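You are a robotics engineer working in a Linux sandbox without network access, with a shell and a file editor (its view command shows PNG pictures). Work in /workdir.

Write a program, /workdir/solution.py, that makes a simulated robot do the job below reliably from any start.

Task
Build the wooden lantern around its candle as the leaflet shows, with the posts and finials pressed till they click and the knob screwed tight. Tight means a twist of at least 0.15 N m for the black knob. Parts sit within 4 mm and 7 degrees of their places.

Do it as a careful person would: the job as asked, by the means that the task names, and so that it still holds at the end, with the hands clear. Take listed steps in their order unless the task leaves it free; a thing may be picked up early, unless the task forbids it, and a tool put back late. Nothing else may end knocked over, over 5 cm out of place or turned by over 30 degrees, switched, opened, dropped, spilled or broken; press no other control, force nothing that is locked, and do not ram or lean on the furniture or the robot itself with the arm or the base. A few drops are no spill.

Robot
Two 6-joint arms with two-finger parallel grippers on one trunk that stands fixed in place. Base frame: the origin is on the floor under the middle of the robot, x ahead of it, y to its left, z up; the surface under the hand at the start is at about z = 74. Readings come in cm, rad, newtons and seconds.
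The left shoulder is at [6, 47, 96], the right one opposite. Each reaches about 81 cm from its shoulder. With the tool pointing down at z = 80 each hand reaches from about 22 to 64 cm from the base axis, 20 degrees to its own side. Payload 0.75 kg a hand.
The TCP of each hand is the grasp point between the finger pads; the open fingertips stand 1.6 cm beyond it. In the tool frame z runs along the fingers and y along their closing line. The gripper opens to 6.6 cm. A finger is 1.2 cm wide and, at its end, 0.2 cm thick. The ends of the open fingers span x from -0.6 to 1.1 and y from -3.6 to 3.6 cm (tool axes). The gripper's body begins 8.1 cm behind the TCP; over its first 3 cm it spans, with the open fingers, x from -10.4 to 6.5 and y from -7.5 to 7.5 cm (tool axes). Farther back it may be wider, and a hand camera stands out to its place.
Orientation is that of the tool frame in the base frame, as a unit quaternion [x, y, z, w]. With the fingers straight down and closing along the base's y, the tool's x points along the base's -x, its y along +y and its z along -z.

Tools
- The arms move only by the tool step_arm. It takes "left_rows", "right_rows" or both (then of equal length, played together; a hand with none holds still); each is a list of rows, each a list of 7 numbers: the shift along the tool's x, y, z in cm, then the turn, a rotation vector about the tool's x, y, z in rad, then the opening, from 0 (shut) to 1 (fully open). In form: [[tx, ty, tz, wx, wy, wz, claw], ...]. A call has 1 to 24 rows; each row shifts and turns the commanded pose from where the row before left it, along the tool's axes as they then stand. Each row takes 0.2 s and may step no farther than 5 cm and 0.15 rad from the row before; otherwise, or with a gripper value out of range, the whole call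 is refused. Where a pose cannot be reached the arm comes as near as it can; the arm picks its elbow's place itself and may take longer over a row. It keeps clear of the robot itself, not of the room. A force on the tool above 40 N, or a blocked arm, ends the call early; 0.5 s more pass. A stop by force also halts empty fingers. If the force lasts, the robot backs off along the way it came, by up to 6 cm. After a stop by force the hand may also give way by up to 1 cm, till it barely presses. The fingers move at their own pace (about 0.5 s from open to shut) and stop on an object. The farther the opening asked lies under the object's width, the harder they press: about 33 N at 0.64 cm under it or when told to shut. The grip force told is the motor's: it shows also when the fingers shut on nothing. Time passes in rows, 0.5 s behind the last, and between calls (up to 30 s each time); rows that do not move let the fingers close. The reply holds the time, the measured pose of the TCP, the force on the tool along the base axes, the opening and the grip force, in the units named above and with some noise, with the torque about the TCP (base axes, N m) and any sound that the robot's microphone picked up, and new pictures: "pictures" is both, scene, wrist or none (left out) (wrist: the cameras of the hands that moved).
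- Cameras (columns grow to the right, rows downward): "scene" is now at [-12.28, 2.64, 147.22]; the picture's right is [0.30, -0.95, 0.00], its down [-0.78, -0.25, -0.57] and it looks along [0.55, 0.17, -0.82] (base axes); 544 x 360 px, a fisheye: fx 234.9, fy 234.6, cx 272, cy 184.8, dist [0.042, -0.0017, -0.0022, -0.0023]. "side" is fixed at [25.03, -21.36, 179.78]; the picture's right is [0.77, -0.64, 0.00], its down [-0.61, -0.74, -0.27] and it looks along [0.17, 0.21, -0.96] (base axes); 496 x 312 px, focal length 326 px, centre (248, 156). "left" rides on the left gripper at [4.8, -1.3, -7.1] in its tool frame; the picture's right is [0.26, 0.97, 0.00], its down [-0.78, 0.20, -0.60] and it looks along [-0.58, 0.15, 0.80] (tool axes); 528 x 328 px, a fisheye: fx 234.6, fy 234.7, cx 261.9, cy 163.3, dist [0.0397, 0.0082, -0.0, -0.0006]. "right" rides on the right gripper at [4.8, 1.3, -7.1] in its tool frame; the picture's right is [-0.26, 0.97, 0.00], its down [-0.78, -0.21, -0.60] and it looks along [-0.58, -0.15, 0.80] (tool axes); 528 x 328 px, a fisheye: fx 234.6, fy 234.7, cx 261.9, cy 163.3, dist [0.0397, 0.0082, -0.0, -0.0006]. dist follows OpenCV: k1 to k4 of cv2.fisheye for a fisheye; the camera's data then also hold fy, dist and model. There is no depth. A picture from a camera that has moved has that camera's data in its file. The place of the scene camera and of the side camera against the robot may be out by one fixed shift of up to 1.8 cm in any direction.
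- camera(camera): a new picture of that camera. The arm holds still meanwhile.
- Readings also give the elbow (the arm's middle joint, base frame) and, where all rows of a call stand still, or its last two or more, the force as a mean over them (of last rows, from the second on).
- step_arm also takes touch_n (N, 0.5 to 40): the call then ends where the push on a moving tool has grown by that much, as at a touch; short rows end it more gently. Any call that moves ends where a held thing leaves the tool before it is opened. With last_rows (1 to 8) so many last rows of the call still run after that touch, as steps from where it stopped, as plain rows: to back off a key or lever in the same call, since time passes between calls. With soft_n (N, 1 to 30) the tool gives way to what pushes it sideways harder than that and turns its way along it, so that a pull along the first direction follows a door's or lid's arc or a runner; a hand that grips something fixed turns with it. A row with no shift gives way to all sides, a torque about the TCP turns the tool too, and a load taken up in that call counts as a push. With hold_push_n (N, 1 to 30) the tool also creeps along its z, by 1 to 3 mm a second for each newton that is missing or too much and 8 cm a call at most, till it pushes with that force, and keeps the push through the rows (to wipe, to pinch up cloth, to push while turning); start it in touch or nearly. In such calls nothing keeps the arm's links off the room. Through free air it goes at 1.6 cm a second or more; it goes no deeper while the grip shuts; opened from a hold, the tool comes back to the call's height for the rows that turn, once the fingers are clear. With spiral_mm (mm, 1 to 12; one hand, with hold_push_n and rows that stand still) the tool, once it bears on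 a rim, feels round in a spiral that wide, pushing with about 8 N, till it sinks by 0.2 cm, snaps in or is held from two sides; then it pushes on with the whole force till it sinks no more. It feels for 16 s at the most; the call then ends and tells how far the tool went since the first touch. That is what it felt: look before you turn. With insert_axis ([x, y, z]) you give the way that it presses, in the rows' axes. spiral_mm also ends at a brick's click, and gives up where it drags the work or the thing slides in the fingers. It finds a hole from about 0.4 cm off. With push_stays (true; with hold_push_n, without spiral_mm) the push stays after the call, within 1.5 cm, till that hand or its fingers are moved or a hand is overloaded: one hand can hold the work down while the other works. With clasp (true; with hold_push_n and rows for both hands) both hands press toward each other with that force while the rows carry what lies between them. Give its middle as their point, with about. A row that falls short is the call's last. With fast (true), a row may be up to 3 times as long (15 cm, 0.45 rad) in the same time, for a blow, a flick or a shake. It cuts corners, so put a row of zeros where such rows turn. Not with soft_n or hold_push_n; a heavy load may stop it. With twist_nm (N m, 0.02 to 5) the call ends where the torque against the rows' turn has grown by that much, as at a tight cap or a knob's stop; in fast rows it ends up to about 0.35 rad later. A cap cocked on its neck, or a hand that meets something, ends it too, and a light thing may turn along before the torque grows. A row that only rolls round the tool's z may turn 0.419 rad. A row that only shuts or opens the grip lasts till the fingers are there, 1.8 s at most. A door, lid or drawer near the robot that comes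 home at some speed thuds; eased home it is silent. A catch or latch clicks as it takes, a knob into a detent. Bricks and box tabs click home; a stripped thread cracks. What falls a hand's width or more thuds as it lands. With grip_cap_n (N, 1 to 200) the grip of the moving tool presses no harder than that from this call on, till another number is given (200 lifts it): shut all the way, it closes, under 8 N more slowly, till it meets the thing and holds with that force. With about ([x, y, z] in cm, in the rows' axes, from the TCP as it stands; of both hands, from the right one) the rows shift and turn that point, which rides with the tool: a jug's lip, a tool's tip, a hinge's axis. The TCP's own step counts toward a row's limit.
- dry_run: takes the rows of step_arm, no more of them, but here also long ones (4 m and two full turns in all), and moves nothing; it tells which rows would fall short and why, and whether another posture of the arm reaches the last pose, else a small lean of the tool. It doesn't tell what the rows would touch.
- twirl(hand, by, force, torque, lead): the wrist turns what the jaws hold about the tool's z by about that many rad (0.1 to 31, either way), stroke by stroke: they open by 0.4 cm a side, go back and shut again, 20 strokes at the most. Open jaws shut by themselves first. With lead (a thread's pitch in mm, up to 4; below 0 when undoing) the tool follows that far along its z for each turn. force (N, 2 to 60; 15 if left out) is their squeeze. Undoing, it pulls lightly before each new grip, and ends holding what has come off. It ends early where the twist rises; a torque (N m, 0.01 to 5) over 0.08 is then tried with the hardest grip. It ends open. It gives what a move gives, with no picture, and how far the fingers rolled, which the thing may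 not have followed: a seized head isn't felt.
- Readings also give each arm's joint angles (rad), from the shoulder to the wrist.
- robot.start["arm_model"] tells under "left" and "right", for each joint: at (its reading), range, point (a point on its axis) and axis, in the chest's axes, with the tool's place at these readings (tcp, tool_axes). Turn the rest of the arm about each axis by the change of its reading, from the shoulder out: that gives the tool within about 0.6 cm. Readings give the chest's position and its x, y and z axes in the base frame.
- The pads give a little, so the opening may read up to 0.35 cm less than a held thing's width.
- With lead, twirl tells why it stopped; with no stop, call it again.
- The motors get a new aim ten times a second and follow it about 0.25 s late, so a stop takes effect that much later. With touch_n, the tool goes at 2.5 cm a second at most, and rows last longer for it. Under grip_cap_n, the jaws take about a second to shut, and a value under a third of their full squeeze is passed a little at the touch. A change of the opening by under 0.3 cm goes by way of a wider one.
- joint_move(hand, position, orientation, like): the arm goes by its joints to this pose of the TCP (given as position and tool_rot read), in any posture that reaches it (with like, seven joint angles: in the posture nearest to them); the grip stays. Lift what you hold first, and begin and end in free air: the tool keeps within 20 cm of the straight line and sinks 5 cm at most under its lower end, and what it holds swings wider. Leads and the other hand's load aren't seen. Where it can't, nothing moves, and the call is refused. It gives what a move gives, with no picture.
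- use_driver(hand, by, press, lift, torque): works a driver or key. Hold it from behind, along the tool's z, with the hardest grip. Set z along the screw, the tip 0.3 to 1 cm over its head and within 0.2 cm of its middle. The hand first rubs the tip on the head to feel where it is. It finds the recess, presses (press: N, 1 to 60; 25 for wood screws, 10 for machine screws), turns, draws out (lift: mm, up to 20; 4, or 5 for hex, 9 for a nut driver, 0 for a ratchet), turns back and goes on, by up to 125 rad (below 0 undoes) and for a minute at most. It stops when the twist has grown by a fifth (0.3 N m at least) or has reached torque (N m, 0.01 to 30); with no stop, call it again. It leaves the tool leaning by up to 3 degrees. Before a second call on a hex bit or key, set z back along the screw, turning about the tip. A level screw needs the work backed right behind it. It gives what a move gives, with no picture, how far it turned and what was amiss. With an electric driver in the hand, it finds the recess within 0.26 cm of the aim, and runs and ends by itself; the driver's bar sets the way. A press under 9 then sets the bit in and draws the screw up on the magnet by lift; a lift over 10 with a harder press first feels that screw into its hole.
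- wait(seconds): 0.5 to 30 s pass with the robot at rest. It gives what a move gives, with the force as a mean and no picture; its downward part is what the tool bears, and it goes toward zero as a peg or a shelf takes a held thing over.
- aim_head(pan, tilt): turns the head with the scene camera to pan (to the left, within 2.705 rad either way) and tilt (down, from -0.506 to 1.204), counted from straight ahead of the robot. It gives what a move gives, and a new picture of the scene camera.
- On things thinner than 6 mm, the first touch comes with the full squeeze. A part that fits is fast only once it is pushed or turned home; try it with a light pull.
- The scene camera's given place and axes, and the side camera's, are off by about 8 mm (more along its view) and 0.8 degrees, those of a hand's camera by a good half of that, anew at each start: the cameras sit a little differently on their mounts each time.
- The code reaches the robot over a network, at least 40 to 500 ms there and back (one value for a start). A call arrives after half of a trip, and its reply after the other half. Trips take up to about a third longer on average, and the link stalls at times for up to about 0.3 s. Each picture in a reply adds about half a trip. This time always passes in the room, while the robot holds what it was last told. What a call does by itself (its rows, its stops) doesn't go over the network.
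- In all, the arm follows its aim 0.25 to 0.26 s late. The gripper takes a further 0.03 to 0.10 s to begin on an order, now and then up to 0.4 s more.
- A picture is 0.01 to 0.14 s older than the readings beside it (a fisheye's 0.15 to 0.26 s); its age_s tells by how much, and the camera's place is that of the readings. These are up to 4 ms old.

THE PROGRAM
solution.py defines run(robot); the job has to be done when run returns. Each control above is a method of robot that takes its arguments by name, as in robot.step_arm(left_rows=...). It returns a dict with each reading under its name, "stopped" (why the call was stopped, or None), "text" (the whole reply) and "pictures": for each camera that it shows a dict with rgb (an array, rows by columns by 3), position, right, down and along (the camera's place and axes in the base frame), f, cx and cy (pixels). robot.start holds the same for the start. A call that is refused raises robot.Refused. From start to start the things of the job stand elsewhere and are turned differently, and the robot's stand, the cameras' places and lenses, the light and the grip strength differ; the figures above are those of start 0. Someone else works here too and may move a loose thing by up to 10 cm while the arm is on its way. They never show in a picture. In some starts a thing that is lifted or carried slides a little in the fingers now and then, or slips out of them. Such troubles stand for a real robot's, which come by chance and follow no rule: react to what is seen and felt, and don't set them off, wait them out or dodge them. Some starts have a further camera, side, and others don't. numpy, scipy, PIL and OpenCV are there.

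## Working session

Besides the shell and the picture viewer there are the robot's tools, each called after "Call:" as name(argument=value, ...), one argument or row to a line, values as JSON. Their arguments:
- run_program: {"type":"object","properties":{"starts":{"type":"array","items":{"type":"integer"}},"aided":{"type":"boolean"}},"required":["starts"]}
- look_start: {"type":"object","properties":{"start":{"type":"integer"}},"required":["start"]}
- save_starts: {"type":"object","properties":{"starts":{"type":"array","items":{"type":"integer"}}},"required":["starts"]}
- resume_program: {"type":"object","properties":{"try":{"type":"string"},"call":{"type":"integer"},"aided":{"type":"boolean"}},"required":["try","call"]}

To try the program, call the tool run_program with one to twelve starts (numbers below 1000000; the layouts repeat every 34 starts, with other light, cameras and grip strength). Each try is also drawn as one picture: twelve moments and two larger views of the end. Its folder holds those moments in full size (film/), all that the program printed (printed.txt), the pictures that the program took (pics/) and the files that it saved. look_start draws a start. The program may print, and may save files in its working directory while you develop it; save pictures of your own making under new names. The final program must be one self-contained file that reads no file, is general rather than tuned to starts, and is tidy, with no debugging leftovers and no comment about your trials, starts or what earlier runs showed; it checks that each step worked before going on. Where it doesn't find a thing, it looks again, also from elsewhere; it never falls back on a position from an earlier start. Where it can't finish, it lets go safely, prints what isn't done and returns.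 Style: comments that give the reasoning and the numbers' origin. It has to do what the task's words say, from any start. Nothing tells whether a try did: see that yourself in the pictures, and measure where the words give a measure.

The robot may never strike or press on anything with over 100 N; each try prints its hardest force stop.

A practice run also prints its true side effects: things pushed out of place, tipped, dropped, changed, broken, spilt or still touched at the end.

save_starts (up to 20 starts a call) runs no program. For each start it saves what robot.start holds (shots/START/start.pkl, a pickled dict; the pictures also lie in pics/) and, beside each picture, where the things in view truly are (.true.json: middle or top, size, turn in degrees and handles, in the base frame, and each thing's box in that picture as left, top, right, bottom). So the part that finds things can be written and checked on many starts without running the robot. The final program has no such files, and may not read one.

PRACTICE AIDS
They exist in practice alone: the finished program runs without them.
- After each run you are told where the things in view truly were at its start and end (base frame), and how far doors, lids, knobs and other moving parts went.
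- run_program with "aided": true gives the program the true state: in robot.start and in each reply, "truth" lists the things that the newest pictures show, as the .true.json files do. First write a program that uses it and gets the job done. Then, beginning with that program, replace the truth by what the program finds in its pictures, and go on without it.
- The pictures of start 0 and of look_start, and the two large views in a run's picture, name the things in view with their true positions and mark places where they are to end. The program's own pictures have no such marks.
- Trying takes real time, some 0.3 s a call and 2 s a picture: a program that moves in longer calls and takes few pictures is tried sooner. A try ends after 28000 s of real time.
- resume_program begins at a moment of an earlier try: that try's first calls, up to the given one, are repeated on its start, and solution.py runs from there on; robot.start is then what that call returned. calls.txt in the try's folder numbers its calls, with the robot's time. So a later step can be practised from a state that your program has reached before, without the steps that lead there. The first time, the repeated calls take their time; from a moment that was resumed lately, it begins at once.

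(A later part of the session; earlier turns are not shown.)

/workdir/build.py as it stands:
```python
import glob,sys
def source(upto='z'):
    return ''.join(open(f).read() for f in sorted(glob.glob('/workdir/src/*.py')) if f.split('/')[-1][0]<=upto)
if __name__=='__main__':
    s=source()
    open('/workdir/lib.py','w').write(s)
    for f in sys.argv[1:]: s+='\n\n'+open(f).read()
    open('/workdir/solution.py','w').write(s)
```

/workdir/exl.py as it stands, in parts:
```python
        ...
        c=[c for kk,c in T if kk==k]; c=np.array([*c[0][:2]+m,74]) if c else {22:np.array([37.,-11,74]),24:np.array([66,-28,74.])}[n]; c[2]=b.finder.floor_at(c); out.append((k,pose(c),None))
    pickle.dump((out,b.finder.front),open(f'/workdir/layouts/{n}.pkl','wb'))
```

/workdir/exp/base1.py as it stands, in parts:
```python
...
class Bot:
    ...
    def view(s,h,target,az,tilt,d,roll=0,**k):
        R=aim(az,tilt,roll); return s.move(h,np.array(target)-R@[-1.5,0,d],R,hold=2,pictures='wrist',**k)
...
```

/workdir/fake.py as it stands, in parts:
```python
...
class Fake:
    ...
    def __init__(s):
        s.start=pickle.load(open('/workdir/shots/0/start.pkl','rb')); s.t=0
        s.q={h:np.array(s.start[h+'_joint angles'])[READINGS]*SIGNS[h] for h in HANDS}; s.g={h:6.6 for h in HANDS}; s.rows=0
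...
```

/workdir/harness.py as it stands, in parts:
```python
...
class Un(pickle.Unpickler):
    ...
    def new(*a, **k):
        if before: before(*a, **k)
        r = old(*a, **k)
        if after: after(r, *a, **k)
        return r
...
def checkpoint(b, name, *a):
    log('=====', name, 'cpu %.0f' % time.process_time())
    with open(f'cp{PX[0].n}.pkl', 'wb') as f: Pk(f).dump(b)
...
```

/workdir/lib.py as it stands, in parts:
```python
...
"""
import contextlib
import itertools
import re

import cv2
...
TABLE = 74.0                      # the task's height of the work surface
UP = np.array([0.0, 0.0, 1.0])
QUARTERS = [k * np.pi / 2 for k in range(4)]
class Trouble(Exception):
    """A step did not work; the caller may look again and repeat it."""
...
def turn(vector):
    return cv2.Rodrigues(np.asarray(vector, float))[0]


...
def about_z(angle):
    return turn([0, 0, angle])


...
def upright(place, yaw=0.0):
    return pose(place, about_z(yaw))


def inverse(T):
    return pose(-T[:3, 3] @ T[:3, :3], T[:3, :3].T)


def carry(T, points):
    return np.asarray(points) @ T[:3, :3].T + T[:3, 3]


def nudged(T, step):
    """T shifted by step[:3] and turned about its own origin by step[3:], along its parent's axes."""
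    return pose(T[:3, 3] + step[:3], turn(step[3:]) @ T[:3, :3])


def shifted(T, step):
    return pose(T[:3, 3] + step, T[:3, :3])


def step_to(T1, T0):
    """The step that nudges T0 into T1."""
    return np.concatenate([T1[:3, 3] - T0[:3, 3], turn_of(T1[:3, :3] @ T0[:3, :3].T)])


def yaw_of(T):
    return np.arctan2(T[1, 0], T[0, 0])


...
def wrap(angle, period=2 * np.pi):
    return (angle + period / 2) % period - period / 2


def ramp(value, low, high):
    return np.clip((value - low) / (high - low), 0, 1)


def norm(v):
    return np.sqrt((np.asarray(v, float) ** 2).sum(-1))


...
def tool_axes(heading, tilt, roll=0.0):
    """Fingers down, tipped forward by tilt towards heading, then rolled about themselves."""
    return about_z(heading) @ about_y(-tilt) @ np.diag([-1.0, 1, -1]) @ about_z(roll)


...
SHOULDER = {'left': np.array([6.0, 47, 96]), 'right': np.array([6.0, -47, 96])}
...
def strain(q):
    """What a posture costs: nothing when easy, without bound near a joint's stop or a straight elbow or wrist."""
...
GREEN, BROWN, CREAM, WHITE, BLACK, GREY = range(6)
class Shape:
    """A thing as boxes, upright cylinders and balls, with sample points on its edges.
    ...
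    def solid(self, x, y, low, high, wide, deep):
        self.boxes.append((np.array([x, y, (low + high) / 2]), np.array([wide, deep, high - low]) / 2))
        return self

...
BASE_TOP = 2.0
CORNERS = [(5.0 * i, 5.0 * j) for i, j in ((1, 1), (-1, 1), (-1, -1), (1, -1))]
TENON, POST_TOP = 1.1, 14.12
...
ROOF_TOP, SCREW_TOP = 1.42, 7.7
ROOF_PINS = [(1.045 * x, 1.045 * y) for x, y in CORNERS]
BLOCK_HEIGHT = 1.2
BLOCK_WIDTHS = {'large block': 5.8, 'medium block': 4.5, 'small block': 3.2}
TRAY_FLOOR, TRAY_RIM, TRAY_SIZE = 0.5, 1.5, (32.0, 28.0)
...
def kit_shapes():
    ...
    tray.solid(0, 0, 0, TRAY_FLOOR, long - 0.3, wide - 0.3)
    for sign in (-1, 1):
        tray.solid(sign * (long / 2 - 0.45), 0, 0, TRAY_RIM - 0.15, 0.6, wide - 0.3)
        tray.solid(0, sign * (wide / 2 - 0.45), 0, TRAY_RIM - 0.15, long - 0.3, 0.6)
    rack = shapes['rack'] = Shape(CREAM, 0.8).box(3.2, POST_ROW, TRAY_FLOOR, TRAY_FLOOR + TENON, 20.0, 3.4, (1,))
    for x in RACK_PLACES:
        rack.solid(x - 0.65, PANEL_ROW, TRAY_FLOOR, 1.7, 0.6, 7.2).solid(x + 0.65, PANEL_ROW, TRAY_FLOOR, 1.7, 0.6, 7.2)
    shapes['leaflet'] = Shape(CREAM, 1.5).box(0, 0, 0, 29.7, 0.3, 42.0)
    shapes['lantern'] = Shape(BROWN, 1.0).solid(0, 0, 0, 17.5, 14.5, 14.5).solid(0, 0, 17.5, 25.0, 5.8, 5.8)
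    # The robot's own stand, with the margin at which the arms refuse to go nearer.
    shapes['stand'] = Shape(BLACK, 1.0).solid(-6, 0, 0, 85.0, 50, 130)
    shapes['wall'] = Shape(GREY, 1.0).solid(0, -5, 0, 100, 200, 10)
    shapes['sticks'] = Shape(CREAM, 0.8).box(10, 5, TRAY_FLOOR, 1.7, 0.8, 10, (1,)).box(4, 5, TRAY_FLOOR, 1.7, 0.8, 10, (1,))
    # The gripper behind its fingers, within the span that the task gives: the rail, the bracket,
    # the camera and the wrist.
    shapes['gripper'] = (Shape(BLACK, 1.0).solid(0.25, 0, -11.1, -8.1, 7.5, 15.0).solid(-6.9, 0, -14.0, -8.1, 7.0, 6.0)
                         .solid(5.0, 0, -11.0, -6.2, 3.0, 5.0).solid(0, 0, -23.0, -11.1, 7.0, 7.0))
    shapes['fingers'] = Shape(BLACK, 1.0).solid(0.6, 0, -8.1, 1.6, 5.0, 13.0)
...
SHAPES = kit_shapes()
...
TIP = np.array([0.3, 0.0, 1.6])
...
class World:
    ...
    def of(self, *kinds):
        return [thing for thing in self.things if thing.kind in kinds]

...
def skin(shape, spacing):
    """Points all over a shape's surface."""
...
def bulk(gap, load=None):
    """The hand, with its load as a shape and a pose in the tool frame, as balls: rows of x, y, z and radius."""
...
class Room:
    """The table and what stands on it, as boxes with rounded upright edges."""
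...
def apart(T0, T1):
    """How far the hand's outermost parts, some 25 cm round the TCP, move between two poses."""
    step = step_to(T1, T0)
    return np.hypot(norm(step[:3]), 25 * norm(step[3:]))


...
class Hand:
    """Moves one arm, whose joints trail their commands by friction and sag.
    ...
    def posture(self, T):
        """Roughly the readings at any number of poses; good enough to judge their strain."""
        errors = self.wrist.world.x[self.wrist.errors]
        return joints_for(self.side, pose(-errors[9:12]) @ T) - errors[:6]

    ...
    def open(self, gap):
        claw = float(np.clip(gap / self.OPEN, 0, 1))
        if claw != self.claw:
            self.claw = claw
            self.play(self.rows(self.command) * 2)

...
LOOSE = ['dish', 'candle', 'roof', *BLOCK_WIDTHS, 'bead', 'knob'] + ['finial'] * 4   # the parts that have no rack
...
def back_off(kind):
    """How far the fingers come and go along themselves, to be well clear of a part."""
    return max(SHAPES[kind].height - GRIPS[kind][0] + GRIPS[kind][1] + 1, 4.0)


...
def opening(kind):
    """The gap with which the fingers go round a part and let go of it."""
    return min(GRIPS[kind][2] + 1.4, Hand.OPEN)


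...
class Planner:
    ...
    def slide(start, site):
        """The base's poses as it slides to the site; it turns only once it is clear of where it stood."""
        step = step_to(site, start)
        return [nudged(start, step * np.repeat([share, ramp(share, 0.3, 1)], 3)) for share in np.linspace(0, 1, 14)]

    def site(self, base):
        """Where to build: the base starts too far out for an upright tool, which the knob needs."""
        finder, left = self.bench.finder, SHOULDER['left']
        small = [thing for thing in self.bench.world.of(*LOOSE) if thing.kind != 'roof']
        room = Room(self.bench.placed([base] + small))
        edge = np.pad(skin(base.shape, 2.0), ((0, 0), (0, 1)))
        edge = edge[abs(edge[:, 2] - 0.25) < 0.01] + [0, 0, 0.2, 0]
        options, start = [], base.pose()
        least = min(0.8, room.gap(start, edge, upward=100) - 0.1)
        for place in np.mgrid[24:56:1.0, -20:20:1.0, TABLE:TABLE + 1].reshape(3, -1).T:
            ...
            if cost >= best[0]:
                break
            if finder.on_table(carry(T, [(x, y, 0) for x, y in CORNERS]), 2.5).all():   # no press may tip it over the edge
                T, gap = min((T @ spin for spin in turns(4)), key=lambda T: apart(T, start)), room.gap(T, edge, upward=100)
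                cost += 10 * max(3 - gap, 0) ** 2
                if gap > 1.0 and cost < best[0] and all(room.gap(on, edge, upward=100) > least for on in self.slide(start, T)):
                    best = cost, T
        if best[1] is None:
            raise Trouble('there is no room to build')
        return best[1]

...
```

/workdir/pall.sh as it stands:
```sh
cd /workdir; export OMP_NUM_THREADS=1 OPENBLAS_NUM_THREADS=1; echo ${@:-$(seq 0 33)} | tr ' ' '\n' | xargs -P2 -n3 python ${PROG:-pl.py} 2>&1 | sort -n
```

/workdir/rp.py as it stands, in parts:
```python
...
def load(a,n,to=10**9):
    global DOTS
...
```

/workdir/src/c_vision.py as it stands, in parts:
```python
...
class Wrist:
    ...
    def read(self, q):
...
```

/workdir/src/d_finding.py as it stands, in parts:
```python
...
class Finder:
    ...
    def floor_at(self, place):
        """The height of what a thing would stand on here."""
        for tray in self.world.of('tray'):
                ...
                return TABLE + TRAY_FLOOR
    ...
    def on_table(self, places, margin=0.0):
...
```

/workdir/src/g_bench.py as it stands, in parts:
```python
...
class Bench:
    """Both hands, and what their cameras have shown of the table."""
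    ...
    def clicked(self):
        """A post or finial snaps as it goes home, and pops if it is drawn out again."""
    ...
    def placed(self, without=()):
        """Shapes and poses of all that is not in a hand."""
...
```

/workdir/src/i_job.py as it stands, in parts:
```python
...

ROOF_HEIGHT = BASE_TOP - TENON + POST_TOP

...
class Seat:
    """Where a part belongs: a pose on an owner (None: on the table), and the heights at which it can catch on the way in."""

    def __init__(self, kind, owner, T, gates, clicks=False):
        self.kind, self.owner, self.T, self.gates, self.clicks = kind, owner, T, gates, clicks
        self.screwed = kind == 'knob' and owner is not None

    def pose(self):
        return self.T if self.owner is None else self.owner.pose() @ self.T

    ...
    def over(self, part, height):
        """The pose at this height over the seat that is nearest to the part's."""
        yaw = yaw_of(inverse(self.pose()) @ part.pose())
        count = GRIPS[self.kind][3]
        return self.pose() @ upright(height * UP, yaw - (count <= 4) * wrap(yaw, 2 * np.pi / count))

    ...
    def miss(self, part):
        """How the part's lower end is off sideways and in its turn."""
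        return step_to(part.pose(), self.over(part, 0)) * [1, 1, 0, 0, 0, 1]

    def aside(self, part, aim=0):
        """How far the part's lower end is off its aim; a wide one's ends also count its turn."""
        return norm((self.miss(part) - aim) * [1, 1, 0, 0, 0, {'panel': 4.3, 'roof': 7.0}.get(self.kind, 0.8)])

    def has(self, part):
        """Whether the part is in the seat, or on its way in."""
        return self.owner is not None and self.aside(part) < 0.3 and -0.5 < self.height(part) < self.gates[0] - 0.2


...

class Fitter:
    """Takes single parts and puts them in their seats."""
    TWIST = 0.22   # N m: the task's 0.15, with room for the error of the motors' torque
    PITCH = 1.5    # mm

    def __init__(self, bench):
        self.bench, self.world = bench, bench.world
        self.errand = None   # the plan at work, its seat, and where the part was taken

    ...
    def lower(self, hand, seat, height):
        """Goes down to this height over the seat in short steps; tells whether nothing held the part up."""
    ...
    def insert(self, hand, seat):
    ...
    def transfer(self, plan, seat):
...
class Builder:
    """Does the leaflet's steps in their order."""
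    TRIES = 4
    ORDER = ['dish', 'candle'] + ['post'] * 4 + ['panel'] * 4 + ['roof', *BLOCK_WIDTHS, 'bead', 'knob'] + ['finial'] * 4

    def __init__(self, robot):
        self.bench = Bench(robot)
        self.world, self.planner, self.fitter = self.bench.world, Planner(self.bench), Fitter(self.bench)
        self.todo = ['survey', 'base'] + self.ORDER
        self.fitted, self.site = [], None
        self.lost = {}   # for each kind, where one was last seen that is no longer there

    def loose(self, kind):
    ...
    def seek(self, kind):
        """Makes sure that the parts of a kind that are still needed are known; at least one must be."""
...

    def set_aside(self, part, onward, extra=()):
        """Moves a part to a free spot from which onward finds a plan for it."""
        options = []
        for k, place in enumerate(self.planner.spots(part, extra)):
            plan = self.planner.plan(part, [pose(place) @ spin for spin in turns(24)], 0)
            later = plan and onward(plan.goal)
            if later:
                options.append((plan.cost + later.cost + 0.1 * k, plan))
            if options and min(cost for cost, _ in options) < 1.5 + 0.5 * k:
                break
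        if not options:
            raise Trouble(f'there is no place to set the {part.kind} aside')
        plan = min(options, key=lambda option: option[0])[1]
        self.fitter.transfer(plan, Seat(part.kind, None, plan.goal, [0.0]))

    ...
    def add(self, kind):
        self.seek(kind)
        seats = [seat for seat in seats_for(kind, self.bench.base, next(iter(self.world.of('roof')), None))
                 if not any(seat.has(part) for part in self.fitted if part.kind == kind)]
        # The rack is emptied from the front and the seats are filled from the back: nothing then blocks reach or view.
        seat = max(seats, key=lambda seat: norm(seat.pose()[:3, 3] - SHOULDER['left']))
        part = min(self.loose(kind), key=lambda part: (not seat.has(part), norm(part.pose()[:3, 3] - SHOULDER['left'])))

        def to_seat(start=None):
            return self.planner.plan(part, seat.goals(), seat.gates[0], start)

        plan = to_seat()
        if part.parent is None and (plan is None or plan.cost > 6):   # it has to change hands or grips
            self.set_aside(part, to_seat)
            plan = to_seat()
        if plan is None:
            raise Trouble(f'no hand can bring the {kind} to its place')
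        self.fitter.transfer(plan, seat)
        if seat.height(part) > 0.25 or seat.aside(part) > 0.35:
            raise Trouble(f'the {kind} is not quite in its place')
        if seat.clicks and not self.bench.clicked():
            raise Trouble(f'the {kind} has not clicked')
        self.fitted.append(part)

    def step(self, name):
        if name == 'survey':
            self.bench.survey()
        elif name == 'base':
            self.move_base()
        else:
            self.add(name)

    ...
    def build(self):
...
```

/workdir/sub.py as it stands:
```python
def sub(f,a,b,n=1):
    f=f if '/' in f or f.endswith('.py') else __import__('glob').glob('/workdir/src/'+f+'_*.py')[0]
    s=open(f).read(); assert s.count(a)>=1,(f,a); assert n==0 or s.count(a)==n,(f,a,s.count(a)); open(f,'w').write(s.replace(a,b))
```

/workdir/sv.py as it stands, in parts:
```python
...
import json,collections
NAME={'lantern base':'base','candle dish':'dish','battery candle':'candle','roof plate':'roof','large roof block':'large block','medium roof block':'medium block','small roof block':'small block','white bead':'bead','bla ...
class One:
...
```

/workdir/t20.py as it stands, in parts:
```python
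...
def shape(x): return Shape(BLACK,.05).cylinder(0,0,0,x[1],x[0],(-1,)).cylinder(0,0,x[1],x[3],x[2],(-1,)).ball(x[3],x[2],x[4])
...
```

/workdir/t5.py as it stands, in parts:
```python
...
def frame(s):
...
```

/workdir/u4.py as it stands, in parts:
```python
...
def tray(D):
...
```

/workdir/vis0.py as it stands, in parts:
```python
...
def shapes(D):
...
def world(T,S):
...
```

View /workdir/v/a.png

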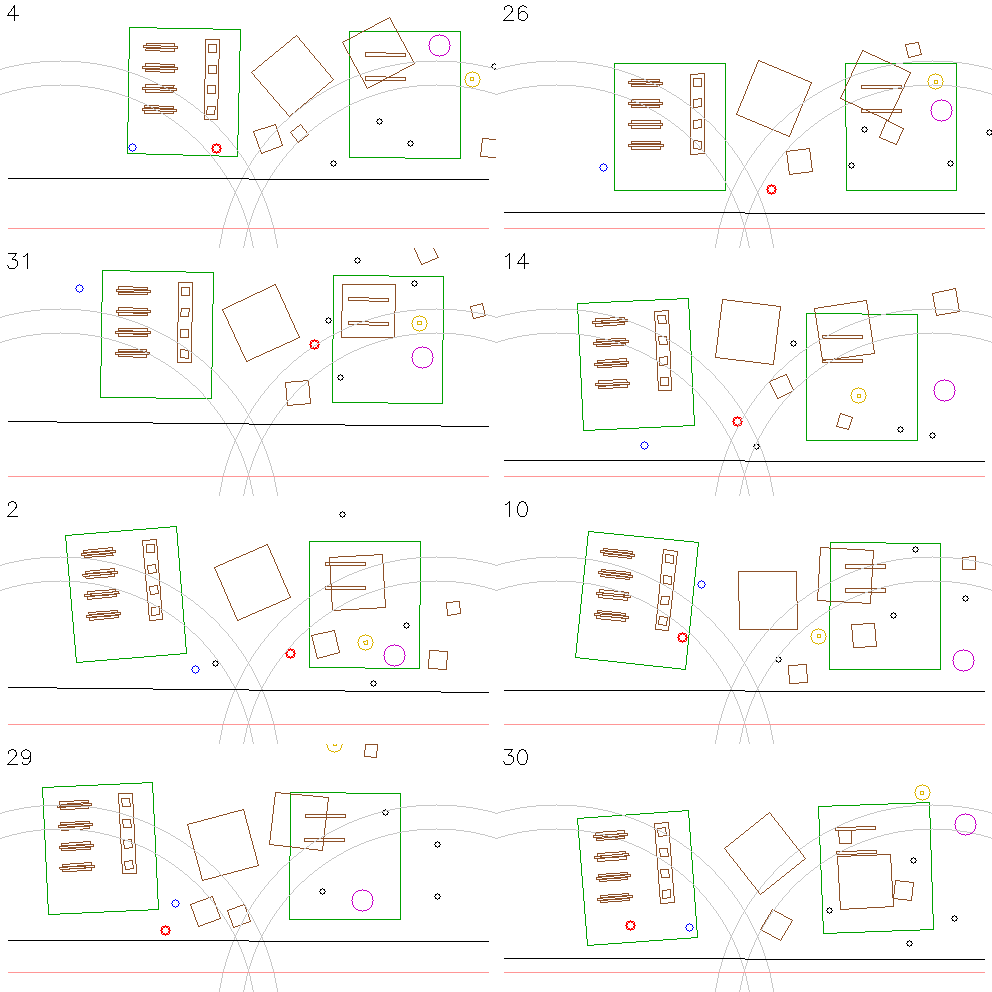

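```bash
cd /workdir; cp -r src /tmp/src_ctx8; python - <<'E'
s=open('src/i_job.py').read()
a=s.index("ROOF_HEIGHT = "); b=s.index("class Fitter:")
seats=s[a:b]
open('src/i_job.py','w').write(s[:a]+s[b:])
open('/tmp/seats.txt','w').write(seats)
E
cat > src/h_plan.py <<'E'


# ---------------------------------------------------------------- grips and seats

ORDER = ['dish', 'candle'] + ['post'] * 4 + ['panel'] * 4 + ['roof', *BLOCK_WIDTHS, 'bead', 'knob'] + ['finial'] * 4
ROOF_HEIGHT = BASE_TOP - TENON + POST_TOP

# For each kind: the height at which it is gripped, how far the fingertips reach beyond that, its
# width there, and how many turns about its axis leave it the same (24 stands for round).
# The base is lifted by its centre peg and the roof by its square one.
GRIPS = {'base': (2.45, 0.35, 0.66, 1), 'dish': (0.9, 0.65, 5.8, 24), 'candle': (5.5, 1.2, 4.4, 24),
         'post': (7.9, 1.2, 2.0, 4), 'panel': (12.1, 0.7, 0.5, 2), 'roof': (3.6, 1.1, 1.15, 4),
         'bead': (0.9, 0.6, 2.3, 24), 'knob': (1.45, 1.0, 2.9, 24), 'finial': (0.8, 0.55, 1.66, 24),
         **{name: (0.7, 0.5, wide, 4) for name, wide in BLOCK_WIDTHS.items()}}


def back_off(kind):
    """How far the fingers come and go along themselves, to be well clear of a part."""
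    return max(SHAPES[kind].height - GRIPS[kind][0] + GRIPS[kind][1] + 0.7, 3.3)


def opening(kind):
    """The gap with which the fingers go round a part and let go of it."""
    return min(GRIPS[kind][2] + 1.4, Hand.OPEN)


def turns(count):
    return np.array([pose(R=about_z(2 * np.pi * k / count)) for k in range(count)])


@functools.cache
def footprint(kind):
    """Points all over the ground that a part covers, high enough to meet a tray's rim but not its floor."""
    ground = np.unique(skin(SHAPES[kind], 1.4)[:, :2].round(1), axis=0)
    return np.c_[ground, np.full(len(ground), TRAY_FLOOR + 0.1), np.zeros(len(ground))]


class Grip:
    """One way to hold a kind of part: hold is the fingers' pose in its frame."""

    def __init__(self, kind, tilt, heading=0.0):
        height, beyond = GRIPS[kind][:2]
        R = tool_axes(heading, tilt)
        # Tilting must not bring the lower corner of a fingertip, which is 0.96 wide, any lower.
        place = (height + max(beyond * (np.cos(tilt) - 1) + 0.48 * abs(np.sin(tilt)), 0)) * UP
        # Fingers tilted this far would meet a post: they let a panel slide down the last of its way.
        # Holding it nearer to its side then gains reach, which is all that such a tilt is for.
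        self.short = 3.0 if kind == 'panel' and abs(tilt) > 0.75 else 0.0
        place[0] = -2.0 * np.sign(tilt) * bool(self.short)
        middle = TIP * [kind != 'knob', 0, 1] - beyond * UP   # the knob is turned about the tool's own axis
        self.tilt, self.hold = tilt, pose(place - R @ middle, R)
        # Tilted back, the camera is right over the part and sees nothing of a tall one's lower end.
        self.cost = 1.5 * tilt ** 2 + max(-tilt, 0) * height / 8 + self.short / 2


@functools.cache
def grips_for(kind):
    """The grips in which the hand clears the part and the table under it."""
    room, balls = Room([(SHAPES[kind], pose(TABLE * UP))]), bulk(opening(kind))
    headings = np.arange(24) * np.pi / 12 if kind == 'base' else [0.0]   # the base's peg is round
    grips = [Grip(kind, tilt, heading) for tilt in np.arange(-13, 14) / 10 for heading in headings]
    return [grip for grip in grips if room.gap(shifted(grip.hold, TABLE * UP), balls, upward=4) > 0.2]


class Seat:
    """Where a part belongs: a pose on an owner (None: on the table), and the heights at which it can catch on the way in."""

    def __init__(self, kind, owner, T, gates=(0.0,), clicks=False):
        self.kind, self.owner, self.T, self.gates, self.clicks = kind, owner, T, gates, clicks
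        self.screwed = kind == 'knob' and owner is not None

    def pose(self):
        return self.T if self.owner is None else self.owner.pose() @ self.T

    def over(self, part, height):
        """The pose at this height over the seat that is nearest to the part's."""
        yaw = yaw_of(inverse(self.pose()) @ part.pose())
        count = GRIPS[self.kind][3]
        return self.pose() @ upright(height * UP, yaw - (count <= 4) * wrap(yaw, 2 * np.pi / count))

    def height(self, part):
        return carry(inverse(self.pose()), part.pose()[:3, 3])[2]

    def miss(self, part):
        """How the part's lower end is off sideways and in its turn."""
        return step_to(part.pose(), self.over(part, 0)) * [1, 1, 0, 0, 0, 1]

    def aside(self, part, aim=0):
        """How far the part's lower end is off its aim; a wide one's ends also count its turn."""
        return norm((self.miss(part) - aim) * [1, 1, 0, 0, 0, {'panel': 4.3, 'roof': 7.0}.get(self.kind, 0.8)])

    def has(self, part):
        """Whether the part is in the seat, or on its way in."""
        return self.owner is not None and self.aside(part) < 0.3 and -0.5 < self.height(part) < self.gates[0] - 0.2


def seats_for(kind, base, roof=None):
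    """The leaflet's places for one kind of part. The roof may be yet to come."""
    roof = roof or Seat('roof', base, pose(ROOF_HEIGHT * UP))
    if kind == 'post':
        return [Seat(kind, base, pose((x, y, BASE_TOP - TENON)), [TENON], clicks=True) for x, y in CORNERS]
    if kind == 'panel':
        return [Seat(kind, base, pose(R=about_z(yaw)) @ pose((0, 5.0, BASE_TOP)), [POST_TOP - TENON]) for yaw in QUARTERS]
    if kind == 'finial':
        return [Seat(kind, roof, pose((x, y, ROOF_TOP)), [0.7], clicks=True) for x, y in ROOF_PINS]
    owner, height, tops = {
        'dish': (base, BASE_TOP, [BASE_TOP + 0.7]), 'candle': (base, BASE_TOP + 0.75, [BASE_TOP + 1.5]),
        'roof': (base, ROOF_HEIGHT, [BASE_TOP - TENON + 15.0]),
        'bead': (roof, ROOF_TOP + 3 * BLOCK_HEIGHT, [SCREW_TOP]), 'knob': (roof, ROOF_TOP + 3 * BLOCK_HEIGHT + 1.8, [SCREW_TOP]),
        **{name: (roof, ROOF_TOP + k * BLOCK_HEIGHT, [SCREW_TOP, 4.8]) for k, name in enumerate(BLOCK_WIDTHS)}}[kind]
    return [Seat(kind, owner, pose(height * UP), [top - height for top in tops])]


# ---------------------------------------------------------------- planning

class Plan:
    """One hand takes a part, which is turned by spin and may be leant first, and puts it in a seat."""

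    def __init__(self, hand, part, grip, lean, spin, seat, goal):
        self.hand, self.part, self.grip, self.lean, self.seat = hand, part, grip, lean, seat
        self.hold, self.goal = spin @ grip.hold, goal @ inverse(spin)

    def grasp(self):
        return self.part.pose() @ self.lean @ self.hold


class Stop:
    """A place on a part's way, and what each hand and grip costs there.

    At first only reach is counted. Room for the hand is slow to check, and is left till a grip is wanted.
    """

    def __init__(self, seat, hands, room, leans=(0.0,)):
        self.seat, self.room, grips = seat, room, grips_for(seat.kind)
        self.variants = [(pose(R=turn([lean, 0, 0])), spin) for lean in leans for spin in turns(GRIPS[seat.kind][3])]
        self.poses = np.array([seat.pose() @ lean @ spin for lean, spin in self.variants])
        fingers = self.poses @ np.array([grip.hold for grip in grips])[:, None]
        raised = pose((seat.gates[0] + 1.2) * UP) @ fingers
        if seat.gates[0] > 5:
            fingers[..., 2, 3] += [[grip.short] for grip in grips]
        back = fingers @ pose(-back_off(seat.kind) * UP)
        self.ends, self.chosen = (fingers, back), {}
        strains = np.concatenate([strain(hand.posture(np.array([fingers, raised, back]))) for hand in hands], 1)
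        self.options = (strains[0] + strains[1:].mean(0)
                        + np.repeat(15 * np.abs(leans), GRIPS[seat.kind][3]))
        if seat.screwed:   # the twirl needs an upright tool; it bears with the 6 degrees that a hand may be off anyway
            self.options += np.tile([[25 * abs(grip.tilt) if abs(grip.tilt) < 0.11 else np.inf] for grip in grips], (len(hands), 1))
        self.costs = self.options.min(1)

    def within(self, room):
        """The same stop among other things."""
        stop = copy.copy(self)
        stop.room, stop.chosen, stop.costs = room, {}, self.options.min(1)
        return stop

    def settle(self, grip):
        """Adds the want of room to this grip's cost, and chooses the part's turn. Tells whether that was new."""
        if grip in self.chosen:
            return False
        kind, best = self.seat.kind, (np.inf, 0)
        fingers, back = (poses[grip % len(poses)] for poses in self.ends)
        for k in np.argsort(self.options[grip]):
            if self.options[grip, k] >= best[0]:
                break
            way = np.linspace(fingers[k], back[k], int(back_off(kind) / 3) + 1)
            gap = min(self.room.gap(T, bulk_round(kind), upward=4) for T in way)
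            if gap > 0.1:
                best = min(best, (self.options[grip, k] + 3 * ramp(-gap, -1.5, -0.1) ** 2, k))
        self.costs[grip], self.chosen[grip] = best
        return True


@functools.cache
def bulk_round(kind):
    return bulk(opening(kind))


class Planner:
    """Chooses hands, grips and places for the things of a bench. Costs are in the units of strain."""
    PAUSE = 3.0   # what setting a part down on the way costs

    def __init__(self, bench):
        self.bench, self.hands = bench, list(bench.hands.values())

    def plan(self, part, seat, later=None, taken=(), via=None):
        """The first move of the easiest way to the seat; the part may be set down twice, to change hands or grips.

        Looking ahead, later is what will stand about when its turn comes, and till then the part
        must keep off what is taken. The plan is None if the part can stay where it is.
        """
        kind, room = part.kind, Room(self.bench.placed([part]))
        later = room if later is None else Room(later)
        # A panel can lean in its rack's slot, which brings the farthest one within reach.
        leans = [0, -0.1, 0.1, -0.17, 0.17] if kind == 'panel' and part.parent else [0]
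        now, prices = [Stop(Seat(kind, None, part.pose(), [1.3]), self.hands, room, leans)], [0.0]
        end = Stop(seat, self.hands, later)
        for wider in (False, True):
            for price, T in () if not wider or part.parent else self.spots(part, room) if via is None else via:
                now.append(Stop(Seat(kind, None, T), self.hands, room))
                prices.append(self.PAUSE + price)
            last = now if later is room else [stop.within(later) for stop in now]
            free = [not taken or Room(taken).gap(stop.seat.pose(), footprint(kind), upward=100) > 1.0 for stop in now[:1]]
            if taken:
                kept = Room(taken)
                free = [kept.gap(stop.seat.pose(), footprint(kind), upward=100) > 1.0 for stop in now]
            # Looking ahead, a part that has no way on from anywhere is at least put out of the way.
            cost, legs = self.cheapest(now, last, end, np.array(prices), np.where(free, 0, np.inf), np.inf if later is room else 30)
            if cost < self.PAUSE + 1:
                break
        self.cost = cost
        if not np.isfinite(cost):
            raise Trouble(f'no hand can bring the {kind} to its place')
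        if not legs or legs[0][2] is end and later is not room:
            return None
        start, grip, stop = legs[0]
        hand, number = divmod(grip, len(grips_for(kind)))
        return Plan(self.hands[hand], part, grips_for(kind)[number], *start.variants[start.chosen[grip]],
                    stop.seat, stop.poses[stop.chosen[grip]])

    def cheapest(self, now, last, end, prices, stays, limit):
        """The cost and the legs of the cheapest way from the first stop to the end. A leg is a stop, a grip and a stop."""
        grips = np.tile([grip.cost for grip in grips_for(end.seat.kind)], len(self.hands))
        while True:
            here, there = (np.array([stop.costs for stop in stops]) for stops in (now, last))
            onward = there + grips + end.costs
            lying, ways, best = np.where(np.arange(len(now)), np.inf, 0), [[]] * len(now), (np.inf, [])
            for _ in range(3):
                totals = lying + stays + np.minimum(onward.min(1), limit)
                k = totals.argmin()
                if totals[k] < best[0]:
                    best = totals[k], ways[k] + [(last[k], onward[k].argmin(), end)] * bool(onward[k].min() < limit)
                held = lying[:, None] + here + grips
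                sources, put = held.argmin(0), held.min(0) + here + prices[:, None]
                ways = [ways[sources[grip]] + [(now[sources[grip]], grip, stop)] for stop, grip in zip(now, put.argmin(1))]
                lying = put.min(1)
            if not any([stop.settle(grip) for start, grip, goal in best[1] for stop in (start, goal)]):
                return best

    def spots(self, part, room):
        """Free poses for a part on the table or in a tray, each with a price for being cramped or far."""
        finder, ground, options = self.bench.finder, footprint(part.kind), []
        right, left = sorted(tray.pose()[1, 3] for tray in self.bench.world.of('tray'))
        for place in np.mgrid[22:64:1.5, right - 30:left + 20:1.5, TABLE:TABLE + 1].reshape(3, -1).T:
            place[2] = finder.floor_at(place)
            for yaw in (0, np.pi / 6, np.pi / 3)[:1 if GRIPS[part.kind][3] > 4 else 3]:
                T = upright(place, yaw)
                gap = room.gap(T, ground, upward=100) if finder.on_table(carry(T, ground[:, :3]), 2).all() else 0
                if gap > 1.0:
                    options.append((norm(place - part.pose()[:3, 3]) / 25 + max(4.5 - gap, 0) ** 2 / 4, yaw, T))
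        kept = {}
        for price, yaw, T in sorted(options, key=lambda option: -option[0]):   # the best of each 4.5 cm square
            kept[(yaw, *T[:2, 3] // 4.5)] = price, T
        return list(kept.values())

    @staticmethod
    def slide(start, site):
        """The base's poses as it slides to the site; it turns only once it is clear of where it stood."""
        step = step_to(site, start)
        return [nudged(start, step * np.repeat([share, ramp(share, 0.3, 1)], 3)) for share in np.linspace(0, 1, 14)]

    def effort(self, sites):
        """What it costs to build at each of the sites, by reach alone."""
        total = np.zeros(len(sites))
        # A part that its own side's hand cannot put in has to change hands. A panel cannot, as it does not stand.
        for kind, own, change in (('post', 0, 15), ('panel', 0, 100), ('roof', 1, 12), ('large block', 1, 5), ('knob', 0, 4), ('finial', 1, 3)):
            grips = [grip for grip in grips_for(kind) if (abs(grip.tilt) < 0.11 if kind == 'knob' else round(10 * grip.tilt) % 2 == 0 <= grip.tilt)]
            spins = turns(min(GRIPS[kind][3], 8))
            holds = np.array([spin @ grip.hold for grip in grips for spin in spins])
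            costs = np.repeat([grip.cost + 25 * abs(grip.tilt) * (kind == 'knob') for grip in grips], len(spins))
            for seat in seats_for(kind, Seat('base', None, pose())):
                poses = sites[:, None] @ (shifted(seat.pose(), max(seat.gates[0] + 1.7, 3.5) * UP) @ holds)
                by_hand = [(1.5 * strain(hand.posture(poses)) + costs).min(1) for hand in self.hands]
                total += np.minimum(by_hand[own], by_hand[1 - own] + change).clip(max=200) * (3 if 'block' in kind else 1)
        return total

    def site(self, base):
        """Where to build: the base starts too far out for an upright tool, which the knob needs."""
        finder, loose, start = self.bench.finder, self.bench.world.of(*LOOSE), base.pose()
        room, ground = Room(self.bench.placed([base] + loose)), footprint('base')
        least = min(0.8, room.gap(start, ground, upward=100) - 0.1)
        places = [place for place in np.mgrid[26:50:1.0, -20:20:1.0, TABLE:TABLE + 1].reshape(3, -1).T
                  if finder.on_table(place, 7.5) and not finder.on_table(place, 20)
                  and room.gap(pose(place), np.array([[0, 0, TRAY_FLOOR + 0.1, 0]]), upward=100) > 4.9]
        sites = [upright(place, yaw_of(start) + yaw) for place in places for yaw in np.arange(-5, 5) * np.pi / 20]
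        # No press on a post may tip the base over the table's edge.
        sites = np.array([T for T in sites if finder.on_table(carry(T, [(x, y, 0) for x, y in CORNERS]), 2.5).all()
                          and room.gap(T, ground[abs(ground[:, :2]).max(1) > 7], upward=100) > 0.8] + [start])
        costs, best = self.effort(sites) + self.PAUSE * (np.arange(len(sites)) < len(sites) - 1), (np.inf, None)
        for k in np.argsort(costs):
            if costs[k] >= best[0]:
                break
            way = self.slide(start, sites[k])
            swept = Room([(base.shape, T) for T in way[::2] + way[-1:]])
            cost = costs[k] + max(3 - room.gap(sites[k], ground, upward=100), 0) ** 2
            cost += sum(self.PAUSE + 5 * (part.kind == 'roof') for part in loose if not self.clear_of(part.kind, part.pose(), swept))
            if cost < best[0] and all(room.gap(T, ground, upward=100) > least for T in way):
                best = cost, sites[k]
        if best[1] is None:
            raise Trouble('there is no room to build')
        return best[1]

    @staticmethod
    def clear_of(kind, T, room):
        return room.gap(upright([*T[:2, 3], TABLE], yaw_of(T)), footprint(kind), upward=100) > 1.0
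E
python - <<'E'
import sys; sys.path.insert(0,'/workdir')
from sub import sub
sub('a',"import contextlib\nimport itertools","import contextlib\nimport copy\nimport functools\nimport itertools")
sub('h',"""            free = [not taken or Room(taken).gap(stop.seat.pose(), footprint(kind), upward=100) > 1.0 for stop in now[:1]]
            if taken:
                kept = Room(taken)
                free = [kept.gap(stop.seat.pose(), footprint(kind), upward=100) > 1.0 for stop in now]
""","""            free = [taken is None or self.clear_of(kind, stop.seat.pose(), taken) for stop in now]
""")
sub('h',"later=None, taken=(), via=None","later=None, taken=None, via=None")
sub('b',"""    shapes['lantern'] = Shape(BROWN, 1.0).solid(0, 0, 0, 17.5, 14.5, 14.5).solid(0, 0, 17.5, 25.0, 5.8, 5.8)
""","")
s=open('/workdir/src/i_job.py').read()
a=s.index("    def set_aside(self"); b=s.index("    def step(self, name)")
s=s[:a]+'''    def pairs(self, kind, base, roof=None):
        """The loose parts of a kind, each with a free seat.

        Racks are emptied from the front and seats are filled from the back: nothing then blocks reach or view.
        """
        side = SHOULDER['right' if kind == 'finial' else 'left']
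        seats = [seat for seat in seats_for(kind, base, roof) if not any(seat.has(part) for part in self.fitted if part.kind == kind)]
        begun = [(part, seat) for part in self.loose(kind) for seat in seats if seat.has(part)]
        return begun or list(zip(sorted(self.loose(kind), key=lambda part: norm(part.pose()[:3, 3] - SHOULDER['left'])),
                                 sorted(seats, key=lambda seat: -norm(seat.pose()[:3, 3] - side))))

    def make_room(self, part, seat, taken):
        """Sets a part aside if it lies on ground that is taken, or will be hard to bring to its seat when its turn comes."""
        before, base = set(ORDER[:ORDER.index(part.kind)]), Seat('base', None, self.site)
        lantern = [(SHAPES[kind], seat.pose()) for kind in sorted(before) for seat in seats_for(kind, base)] + [(SHAPES['base'], self.site)]
        for _ in range(3):
            plan = self.planner.plan(part, seat, self.bench.placed([part, *self.world.of('base', *before)]) + lantern, taken)
            if plan is None:
                return
            self.fitter.transfer(plan)

    def move_base(self):
        self.seek('base')
        base = self.bench.base
        self.site = self.planner.site(base)
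        site, way = Seat('base', None, self.site), self.planner.slide(base.pose(), self.site)
        taken = Room([(base.shape, T) for T in way])
        # Tall things go first, and what lies in the way before what only has to change hands.
        pairs = [pair for kind in dict.fromkeys(LOOSE) for pair in self.pairs(kind, site)]
        for part, seat in sorted(pairs, key=lambda pair: (self.planner.clear_of(pair[0].kind, pair[0].pose(), taken), -pair[0].shape.height)):
            self.make_room(part, seat, taken)
        for _ in range(3):
            if apart(base.pose(), self.site) < 2:
                return
            way = self.planner.slide(base.pose(), self.site)
            plan = self.planner.plan(base, site, via=[(0, T) for T in way[2:-2]])
            self.fitter.slide(plan, way[:1 + np.argmin([apart(T, plan.goal) for T in way])])
        raise Trouble('the base does not come along')

    def add(self, kind):
        self.seek(kind)
        part, seat = self.pairs(kind, self.bench.base, next(iter(self.world.of('roof')), None))[0]
        for _ in range(4):
            plan = self.planner.plan(part, seat)
            self.fitter.transfer(plan)
            if plan.seat is seat:
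                break
        if seat.height(part) > 0.25 or seat.aside(part) > 0.35:
            raise Trouble(f'the {kind} is not quite in its place')
        if seat.clicks and not self.bench.clicked():
            raise Trouble(f'the {kind} has not clicked')
        self.fitted.append(part)

'''+s[b:]
s=s.replace("""    ORDER = ['dish', 'candle'] + ['post'] * 4 + ['panel'] * 4 + ['roof', *BLOCK_WIDTHS, 'bead', 'knob'] + ['finial'] * 4
""","").replace("self.ORDER","ORDER")
open('/workdir/src/i_job.py','w').write(s)
E
cat > pl.py <<'E'
# planning-only dry run on recorded layouts
import build,sys,time,pickle,traceback,types,io,contextlib as cl
exec(compile(build.source(),'/workdir/lib_pl','exec')); open('/workdir/lib_pl','w').write(build.source())
np.set_printoptions(precision=2,suppress=True,linewidth=200,legacy='1.25')
START=pickle.load(open('/workdir/shots/0/start.pkl','rb')); MOVES=[]; HIDDEN=[]; BB=[]
def tele(f,plan,*a):
    p=plan.part; seat=plan.seat; aside=seat.owner is None; MOVES.append((p.kind,plan.hand.side,BB[0].planner.cost,aside,plan.grip.tilt,plan.goal[:2,3]))
    p.put(plan.goal if aside else inverse(seat.owner.pose())@plan.goal,np.zeros(6),seat.owner); f.bench.heard.append('snap')
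Fitter.transfer=tele; Fitter.slide=tele; Bench.park=lambda *a:None
def reveal(b,kinds,*a):
    for h in HIDDEN[:]:
        if h[0] in kinds and b.world.of('roof')[0].parent: b.world.add(h[0],h[1],np.zeros(6)); HIDDEN.remove(h)
Bench.search=reveal; Builder.TRIES=1
def setup(n):
    b=Builder(types.SimpleNamespace(start=START)); things,b.bench.finder.front=pickle.load(open(f'/workdir/layouts/{n}.pkl','rb')); made=[]; MOVES.clear(); HIDDEN.clear(); BB[:]=[b]
    roof=[T for k,T,_ in things if k=='roof'][0]
    for kind,T,par in things:
        if kind in LOOSE and kind!='roof' and abs(carry(inverse(roof),T[:3,3])[:2]).max()<5: HIDDEN.append((kind,T)); made.append(None)
        else: made.append(b.world.add(kind,T,np.zeros(6),None if par is None else made[par]))
    b.todo.pop(0); return b
def plan(n):
    b=setup(n); t0=time.process_time(); o=io.StringIO()
    with cl.redirect_stdout(o): b.build()
    print(n,'ok' if not b.todo else 'FAIL '+o.getvalue().split('\n')[0][9:],b.site is not None and b.site[:2,3].round(),'cpu %.0f'%(time.process_time()-t0),' '.join('%s%s:%s%.0f'%('*'*a,k[:3],h[0],c) for k,h,c,a,t,g in MOVES if c>3.5 or a and k!='base'),flush=True); return b
if __name__=='__main__':
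    for n in sys.argv[1:]: plan(int(n))
E
export OMP_NUM_THREADS=1 OPENBLAS_NUM_THREADS=1; time python pl.py 0 6
```

```text
0 ok [30.  2.] cpu 17 *kno:l5 *bea:l5 fin:r4
6 ok [36. -4.] cpu 22 *med:r7 *kno:l11 *kno:r6 pan:l6 fin:r4
real	0m40.965s
user	0m39.895s
sys	0m0.299s
```

```bash
cd /workdir; time sh pall.sh
```

```text
Still running in the background as job /tmp/bash_jobs.1000/0f380eb60f36 (pid 6387).
```

```bash
cat /tmp/bash_jobs.1000/0f380eb60f36/std*
```

```text
real	9m45.740s
user	18m2.490s
sys	0m3.259s
0 ok [30.  2.] cpu 22 *kno:l5 *bea:l5 fin:r4
1 ok [40.  8.] cpu 29 *fin:l5 *fin:l6 *lar:l8
2 ok [36.  2.] cpu 22 *fin:l5 *kno:l10 kno:l4 fin:r4
3 FAIL the large block is not to be found [34.  3.] cpu 23 *kno:l6 *fin:l7
4 ok [40. -6.] cpu 27 *lar:r8 *sma:r7 *kno:r11 pos:r6 pos:l4 pan:l8 pan:l4 pan:l4 fin:r6
5 ok [32.  5.] cpu 30 *lar:r7 *med:r8 fin:r4
6 ok [36. -4.] cpu 26 *med:r7 *kno:l11 *kno:r6 pan:l6 fin:r4
7 ok [36. -2.] cpu 35 *bea:l5 *fin:l6 *lar:r8 *kno:r8 pan:l5 sma:r4 kno:r4
8 ok [31.  5.] cpu 40 *kno:l5 *fin:l6 *fin:l6 lar:r4
9 FAIL no hand can bring the dish to its place [40.  8.] cpu 33 *fin:l6 *lar:l8 *med:l8
10 ok [36.  4.] cpu 25 *fin:l7 *kno:l8
11 ok [30.  4.] cpu 32 *fin:l5 *fin:r5 *kno:l7
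12 ok [35.  6.] cpu 31 *bea:l4 *lar:r7 *kno:l6 *fin:l7
13 ok [30.  0.] cpu 37 *bea:r4 *sma:r7 *kno:l7 fin:r4
14 ok [31.  3.] cpu 31 *kno:l5 *fin:l6 *med:r6 *bas:r5
15 ok [36.  1.] cpu 45 *fin:l6 *fin:r6 *lar:r7 can:r5 kno:l4
16 FAIL no hand can bring the large block to its place [36.  5.] cpu 24 *kno:l5 *fin:l8
17 ok [36.  6.] cpu 61 *roo:r6 *bea:l5 *fin:r12 *fin:l7 *kno:l6 fin:r5
18 ok [30.  4.] cpu 31 *kno:l4 *bas:l5 *fin:r6
19 ok [35.  0.] cpu 27 *fin:l6 *med:l8 kno:l5
20 ok [36.  0.] cpu 27 *bea:r5 *med:r7 kno:l7 fin:r4
21 ok [31.  5.] cpu 23 *kno:l5 lar:r6 fin:r5
22 ok [36.  9.] cpu 21 *roo:r6 *med:r8 *kno:l5 dis:r5 can:r5
23 ok [36.  6.] cpu 33 *kno:l5 *bea:l4 *fin:l5 *med:r8
24 ok [35.  6.] cpu 39 *fin:l6 *fin:l6 *kno:l5
25 ok [35.  0.] cpu 26 *bea:r5 *fin:l6 *lar:r6 kno:l5
26 ok [31. -5.] cpu 24 *kno:r4 *lar:r6 pan:l6 fin:r4
27 ok [36.  8.] cpu 25 *kno:l7 *fin:r10 *lar:l9 fin:r4
28 ok [41. 13.] cpu 31 *fin:l6 *kno:l6 lar:r6 med:r5 sma:r5 fin:l4
29 FAIL no hand can bring the candle to its place [35.  7.] cpu 55 *lar:l8 *med:r8 *fin:r10 *fin:l6
30 FAIL no hand can bring the bead to its place [30.  2.] cpu 27 *lar:r7
31 FAIL no hand can bring the medium block to its place [40. -3.] cpu 22 *lar:r7 *fin:r9 pos:l5 pan:l6 pan:l4
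32 ok [30.  4.] cpu 51 *lar:r7 sma:r4 kno:l4 *fin:r7 fin:r5
33 ok [31.  4.] cpu 35 *fin:l6 *med:r7 *kno:l5
```

```bash
cd /workdir; cat > u24.py <<'E'
from pl import *
def table(b,kind):
    P=b.planner; part,seat=b.pairs(kind,b.bench.base,b.world.of('roof')[0])[0]; room=Room(b.bench.placed([part])); G=grips_for(kind)
    print(kind,part.pose()[:3,3],'yaw %.0f'%np.degrees(yaw_of(part.pose())),'->',seat.pose()[:3,3]); print('      ',*['%4.1f'%g.tilt for g in G])
    for name,s in(('take',Seat(kind,None,part.pose(),[1.3])),('put ',seat)):
        S=Stop(s,P.hands,room); c0=S.costs.copy()
        for g in range(len(c0)): S.settle(g)
        for h in range(2): print('lr'[h],name,*['%4.1f'%c if np.isfinite(c) else '   c' if np.isfinite(a) else '   -' for a,c in zip(c0.reshape(2,-1)[h],S.costs.reshape(2,-1)[h])])
if __name__=='__main__':
    for a in sys.argv[1:]:
        n,k=a.split(','); b=plan(int(n)); table(b,k.replace('_',' '))
E
export OMP_NUM_THREADS=1 OPENBLAS_NUM_THREADS=1; (python u24.py 9,dish 16,large_block 30,bead > /tmp/a.txt &  python u24.py 29,candle 31,medium_block > /tmp/b.txt 2>&1; wait); cat /tmp/a.txt /tmp/b.txt; cat tools.py | head -30
```

```text
9 FAIL no hand can bring the dish to its place [40.  8.] cpu 35 *fin:l6 *lar:l8 *med:l8
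dish [ 43.05 -28.01  74.53] yaw 0 -> [40.  8. 76.]
       -0.7 -0.6 -0.5 -0.4 -0.3 -0.2 -0.1  0.0  0.1  0.2  0.3  0.4  0.5  0.6  0.7  0.8
l take    -    -    -    -    -    -    -    -    -    -    -    -    -    -    -    -
r take    c    c    c    c    c    c    c    c    c    c    c    c    c    c    c    c
l put   0.7  0.6  0.5  0.5  0.4  0.4  0.4  0.4  0.4  0.4  0.4  0.5  0.5  0.6  0.7  0.8
r put   1.0  0.6  0.6  1.7  4.6    -    -    -    -    -    -  1.1  0.5  0.6  0.9  1.0
16 FAIL no hand can bring the large block to its place [36.  5.] cpu 22 *kno:l5 *fin:l8
large block [62.26  5.79 74.  ] yaw -42 -> [36.    5.   90.44]
       -0.7 -0.6 -0.5 -0.4 -0.3 -0.2 -0.1  0.0  0.1  0.2  0.3  0.4  0.5  0.6  0.7  0.8
l take    c    -    -    -    -    -    -    -    -    -    -    -    -    -    -    -
r take    -    -    -    -    -    -    -    -    -    -    -    -    -    -    -    -
l put   1.1  1.0  0.9  0.8  0.8  0.8  0.8  0.9  0.8  0.8  0.8  0.8  0.9  1.0  1.1  1.3
r put   1.0  0.8  0.8  1.1  2.4    -    -    -    -    -  2.9  1.2  0.8  0.8  1.0  1.5
30 FAIL no hand can bring the bead to its place [30.  2.] cpu 26 *lar:r7
bead [30.15 13.53 74.51] yaw 0 -> [30.    2.   94.04]
       -0.7 -0.6 -0.5 -0.4 -0.3 -0.2 -0.1  0.0  0.1  0.2  0.3  0.4  0.5  0.6  0.7  0.8  0.9
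l take    c    c    c    c    c    c    c    c    c    c    c    c    c    c    c    c    c
r take    c    c    c    c    -    -    -    -    -    -    -    c    c    c    c    c    c
l put   0.4  0.3  0.2  0.2  0.2  0.1  0.1  0.3  0.1  0.1  0.1  0.1  0.1  0.2  0.4  0.5  0.6
r put   0.4  0.3  0.2  0.2  0.2  0.2  1.1  3.8  1.3  0.2  0.1  0.1  0.1  0.2  0.4  0.6  0.6
29 FAIL no hand can bring the candle to its place [35.  7.] cpu 57 *lar:l8 *med:r8 *fin:r10 *fin:l6
candle [ 75.93 -21.69  74.  ] yaw -0 -> [35.    7.   76.75]
       -1.0 -0.9 -0.8 -0.7 -0.6 -0.5 -0.4 -0.3 -0.2 -0.1  0.0  0.1  0.2  0.3  0.4  0.5  0.6  0.7  0.8  0.9  1.0  1.1  1.2  1.3
l take    -    -    -    -    -    -    -    -    -    -    -    -    -    -    -    -    -    -    -    -    -    -    -    -
r take    -    -    -    -    -    -    -    -    -    -    -    -    -    -    -    -    -    -    -    -    -    -    -    -
l put   0.6  0.5  0.3  0.2  0.2  0.1  0.1  0.0  0.0  0.0  0.0  0.0  0.0  0.0  0.1  0.1  0.2  0.2  0.3  0.4  0.5  0.6  0.7  1.5
r put   0.8  0.7  0.5  0.4  0.2  0.1  0.0  0.3  2.3    -    -    -  2.2  0.3  0.0  0.1  0.2  0.4  0.5  0.7  0.8  1.0  1.2  1.4
31 FAIL no hand can bring the medium block to its place [40. -3.] cpu 19 *lar:r7 *fin:r9 pos:l5 pan:l6 pan:l4
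medium block [ 74.79 -44.55  74.01] yaw 24 -> [40.   -3.   91.64]
       -0.7 -0.6 -0.5 -0.4 -0.3 -0.2 -0.1  0.0  0.1  0.2  0.3  0.4  0.5  0.6  0.7  0.8
l take    -    -    -    -    -    -    -    -    -    -    -    -    -    -    -    -
r take    -    -    -    -    -    -    -    -    -    -    -    -    -    -    -    c
l put   1.0  0.9  1.0  1.8    -    -    -    -    -    -    -  2.3  1.1  0.9  1.0  1.1
r put   1.0  0.9  0.8  0.8  0.8  1.0  2.3    -  2.9  1.2  0.8  0.8  0.8  0.9  1.0  1.2
import json,pickle,glob,numpy as np
from PIL import Image, ImageDraw
def truth(s):
    T=[]
    for f in sorted(glob.glob(f'shots/{s}/pics/*.true.json')):
        for t in json.load(open(f))['things']:
            if not any(u['name']==t['name'] and u['centre']==t['centre'] for u in T): T.append(t)
    return T
def start(s): return pickle.load(open(f'shots/{s}/start.pkl','rb'))
def sheet(ims,cols,out,scale=1,labels=None):
    ims=[Image.fromarray(i) if isinstance(i,np.ndarray) else i for i in ims]
    ims=[i.resize((int(i.width*scale),int(i.height*scale)),Image.LANCZOS) for i in ims]
    w=max(i.width for i in ims);h=max(i.height for i in ims)
    S=Image.new('RGB',(w*cols,h*((len(ims)+cols-1)//cols)))
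    d=ImageDraw.Draw(S)
    for k,i in enumerate(ims):
        S.paste(i,(k%cols*w,k//cols*h))
        if labels: d.text((k%cols*w+3,k//cols*h+3),str(labels[k]),fill=(255,0,0))
    S.save(out)
import cv2
def cam_R(p): return np.array([p['right'],p['down'],p['along']],float).T
def ray(p,uv):
    uv=np.atleast_2d(np.array(uv,float))
    x=(uv[:,0]-p['cx'])/p['f']; y=(uv[:,1]-p['cy'])/p.get('fy',p['f'])
    if p.get('model')=='fisheye':
        td=np.hypot(x,y)+1e-12; k=p['dist']; t=td.copy()
        for _ in range(8):
            t2=t*t; t-= (t*(1+t2*(k[0]+t2*(k[1]+t2*(k[2]+t2*k[3]))))-td)/(1+t2*(3*k[0]+t2*(5*k[1]+t2*(7*k[2]+t2*9*k[3]))))
        d=np.c_[x/td*np.sin(t),y/td*np.sin(t),np.cos(t)]
    else:
```

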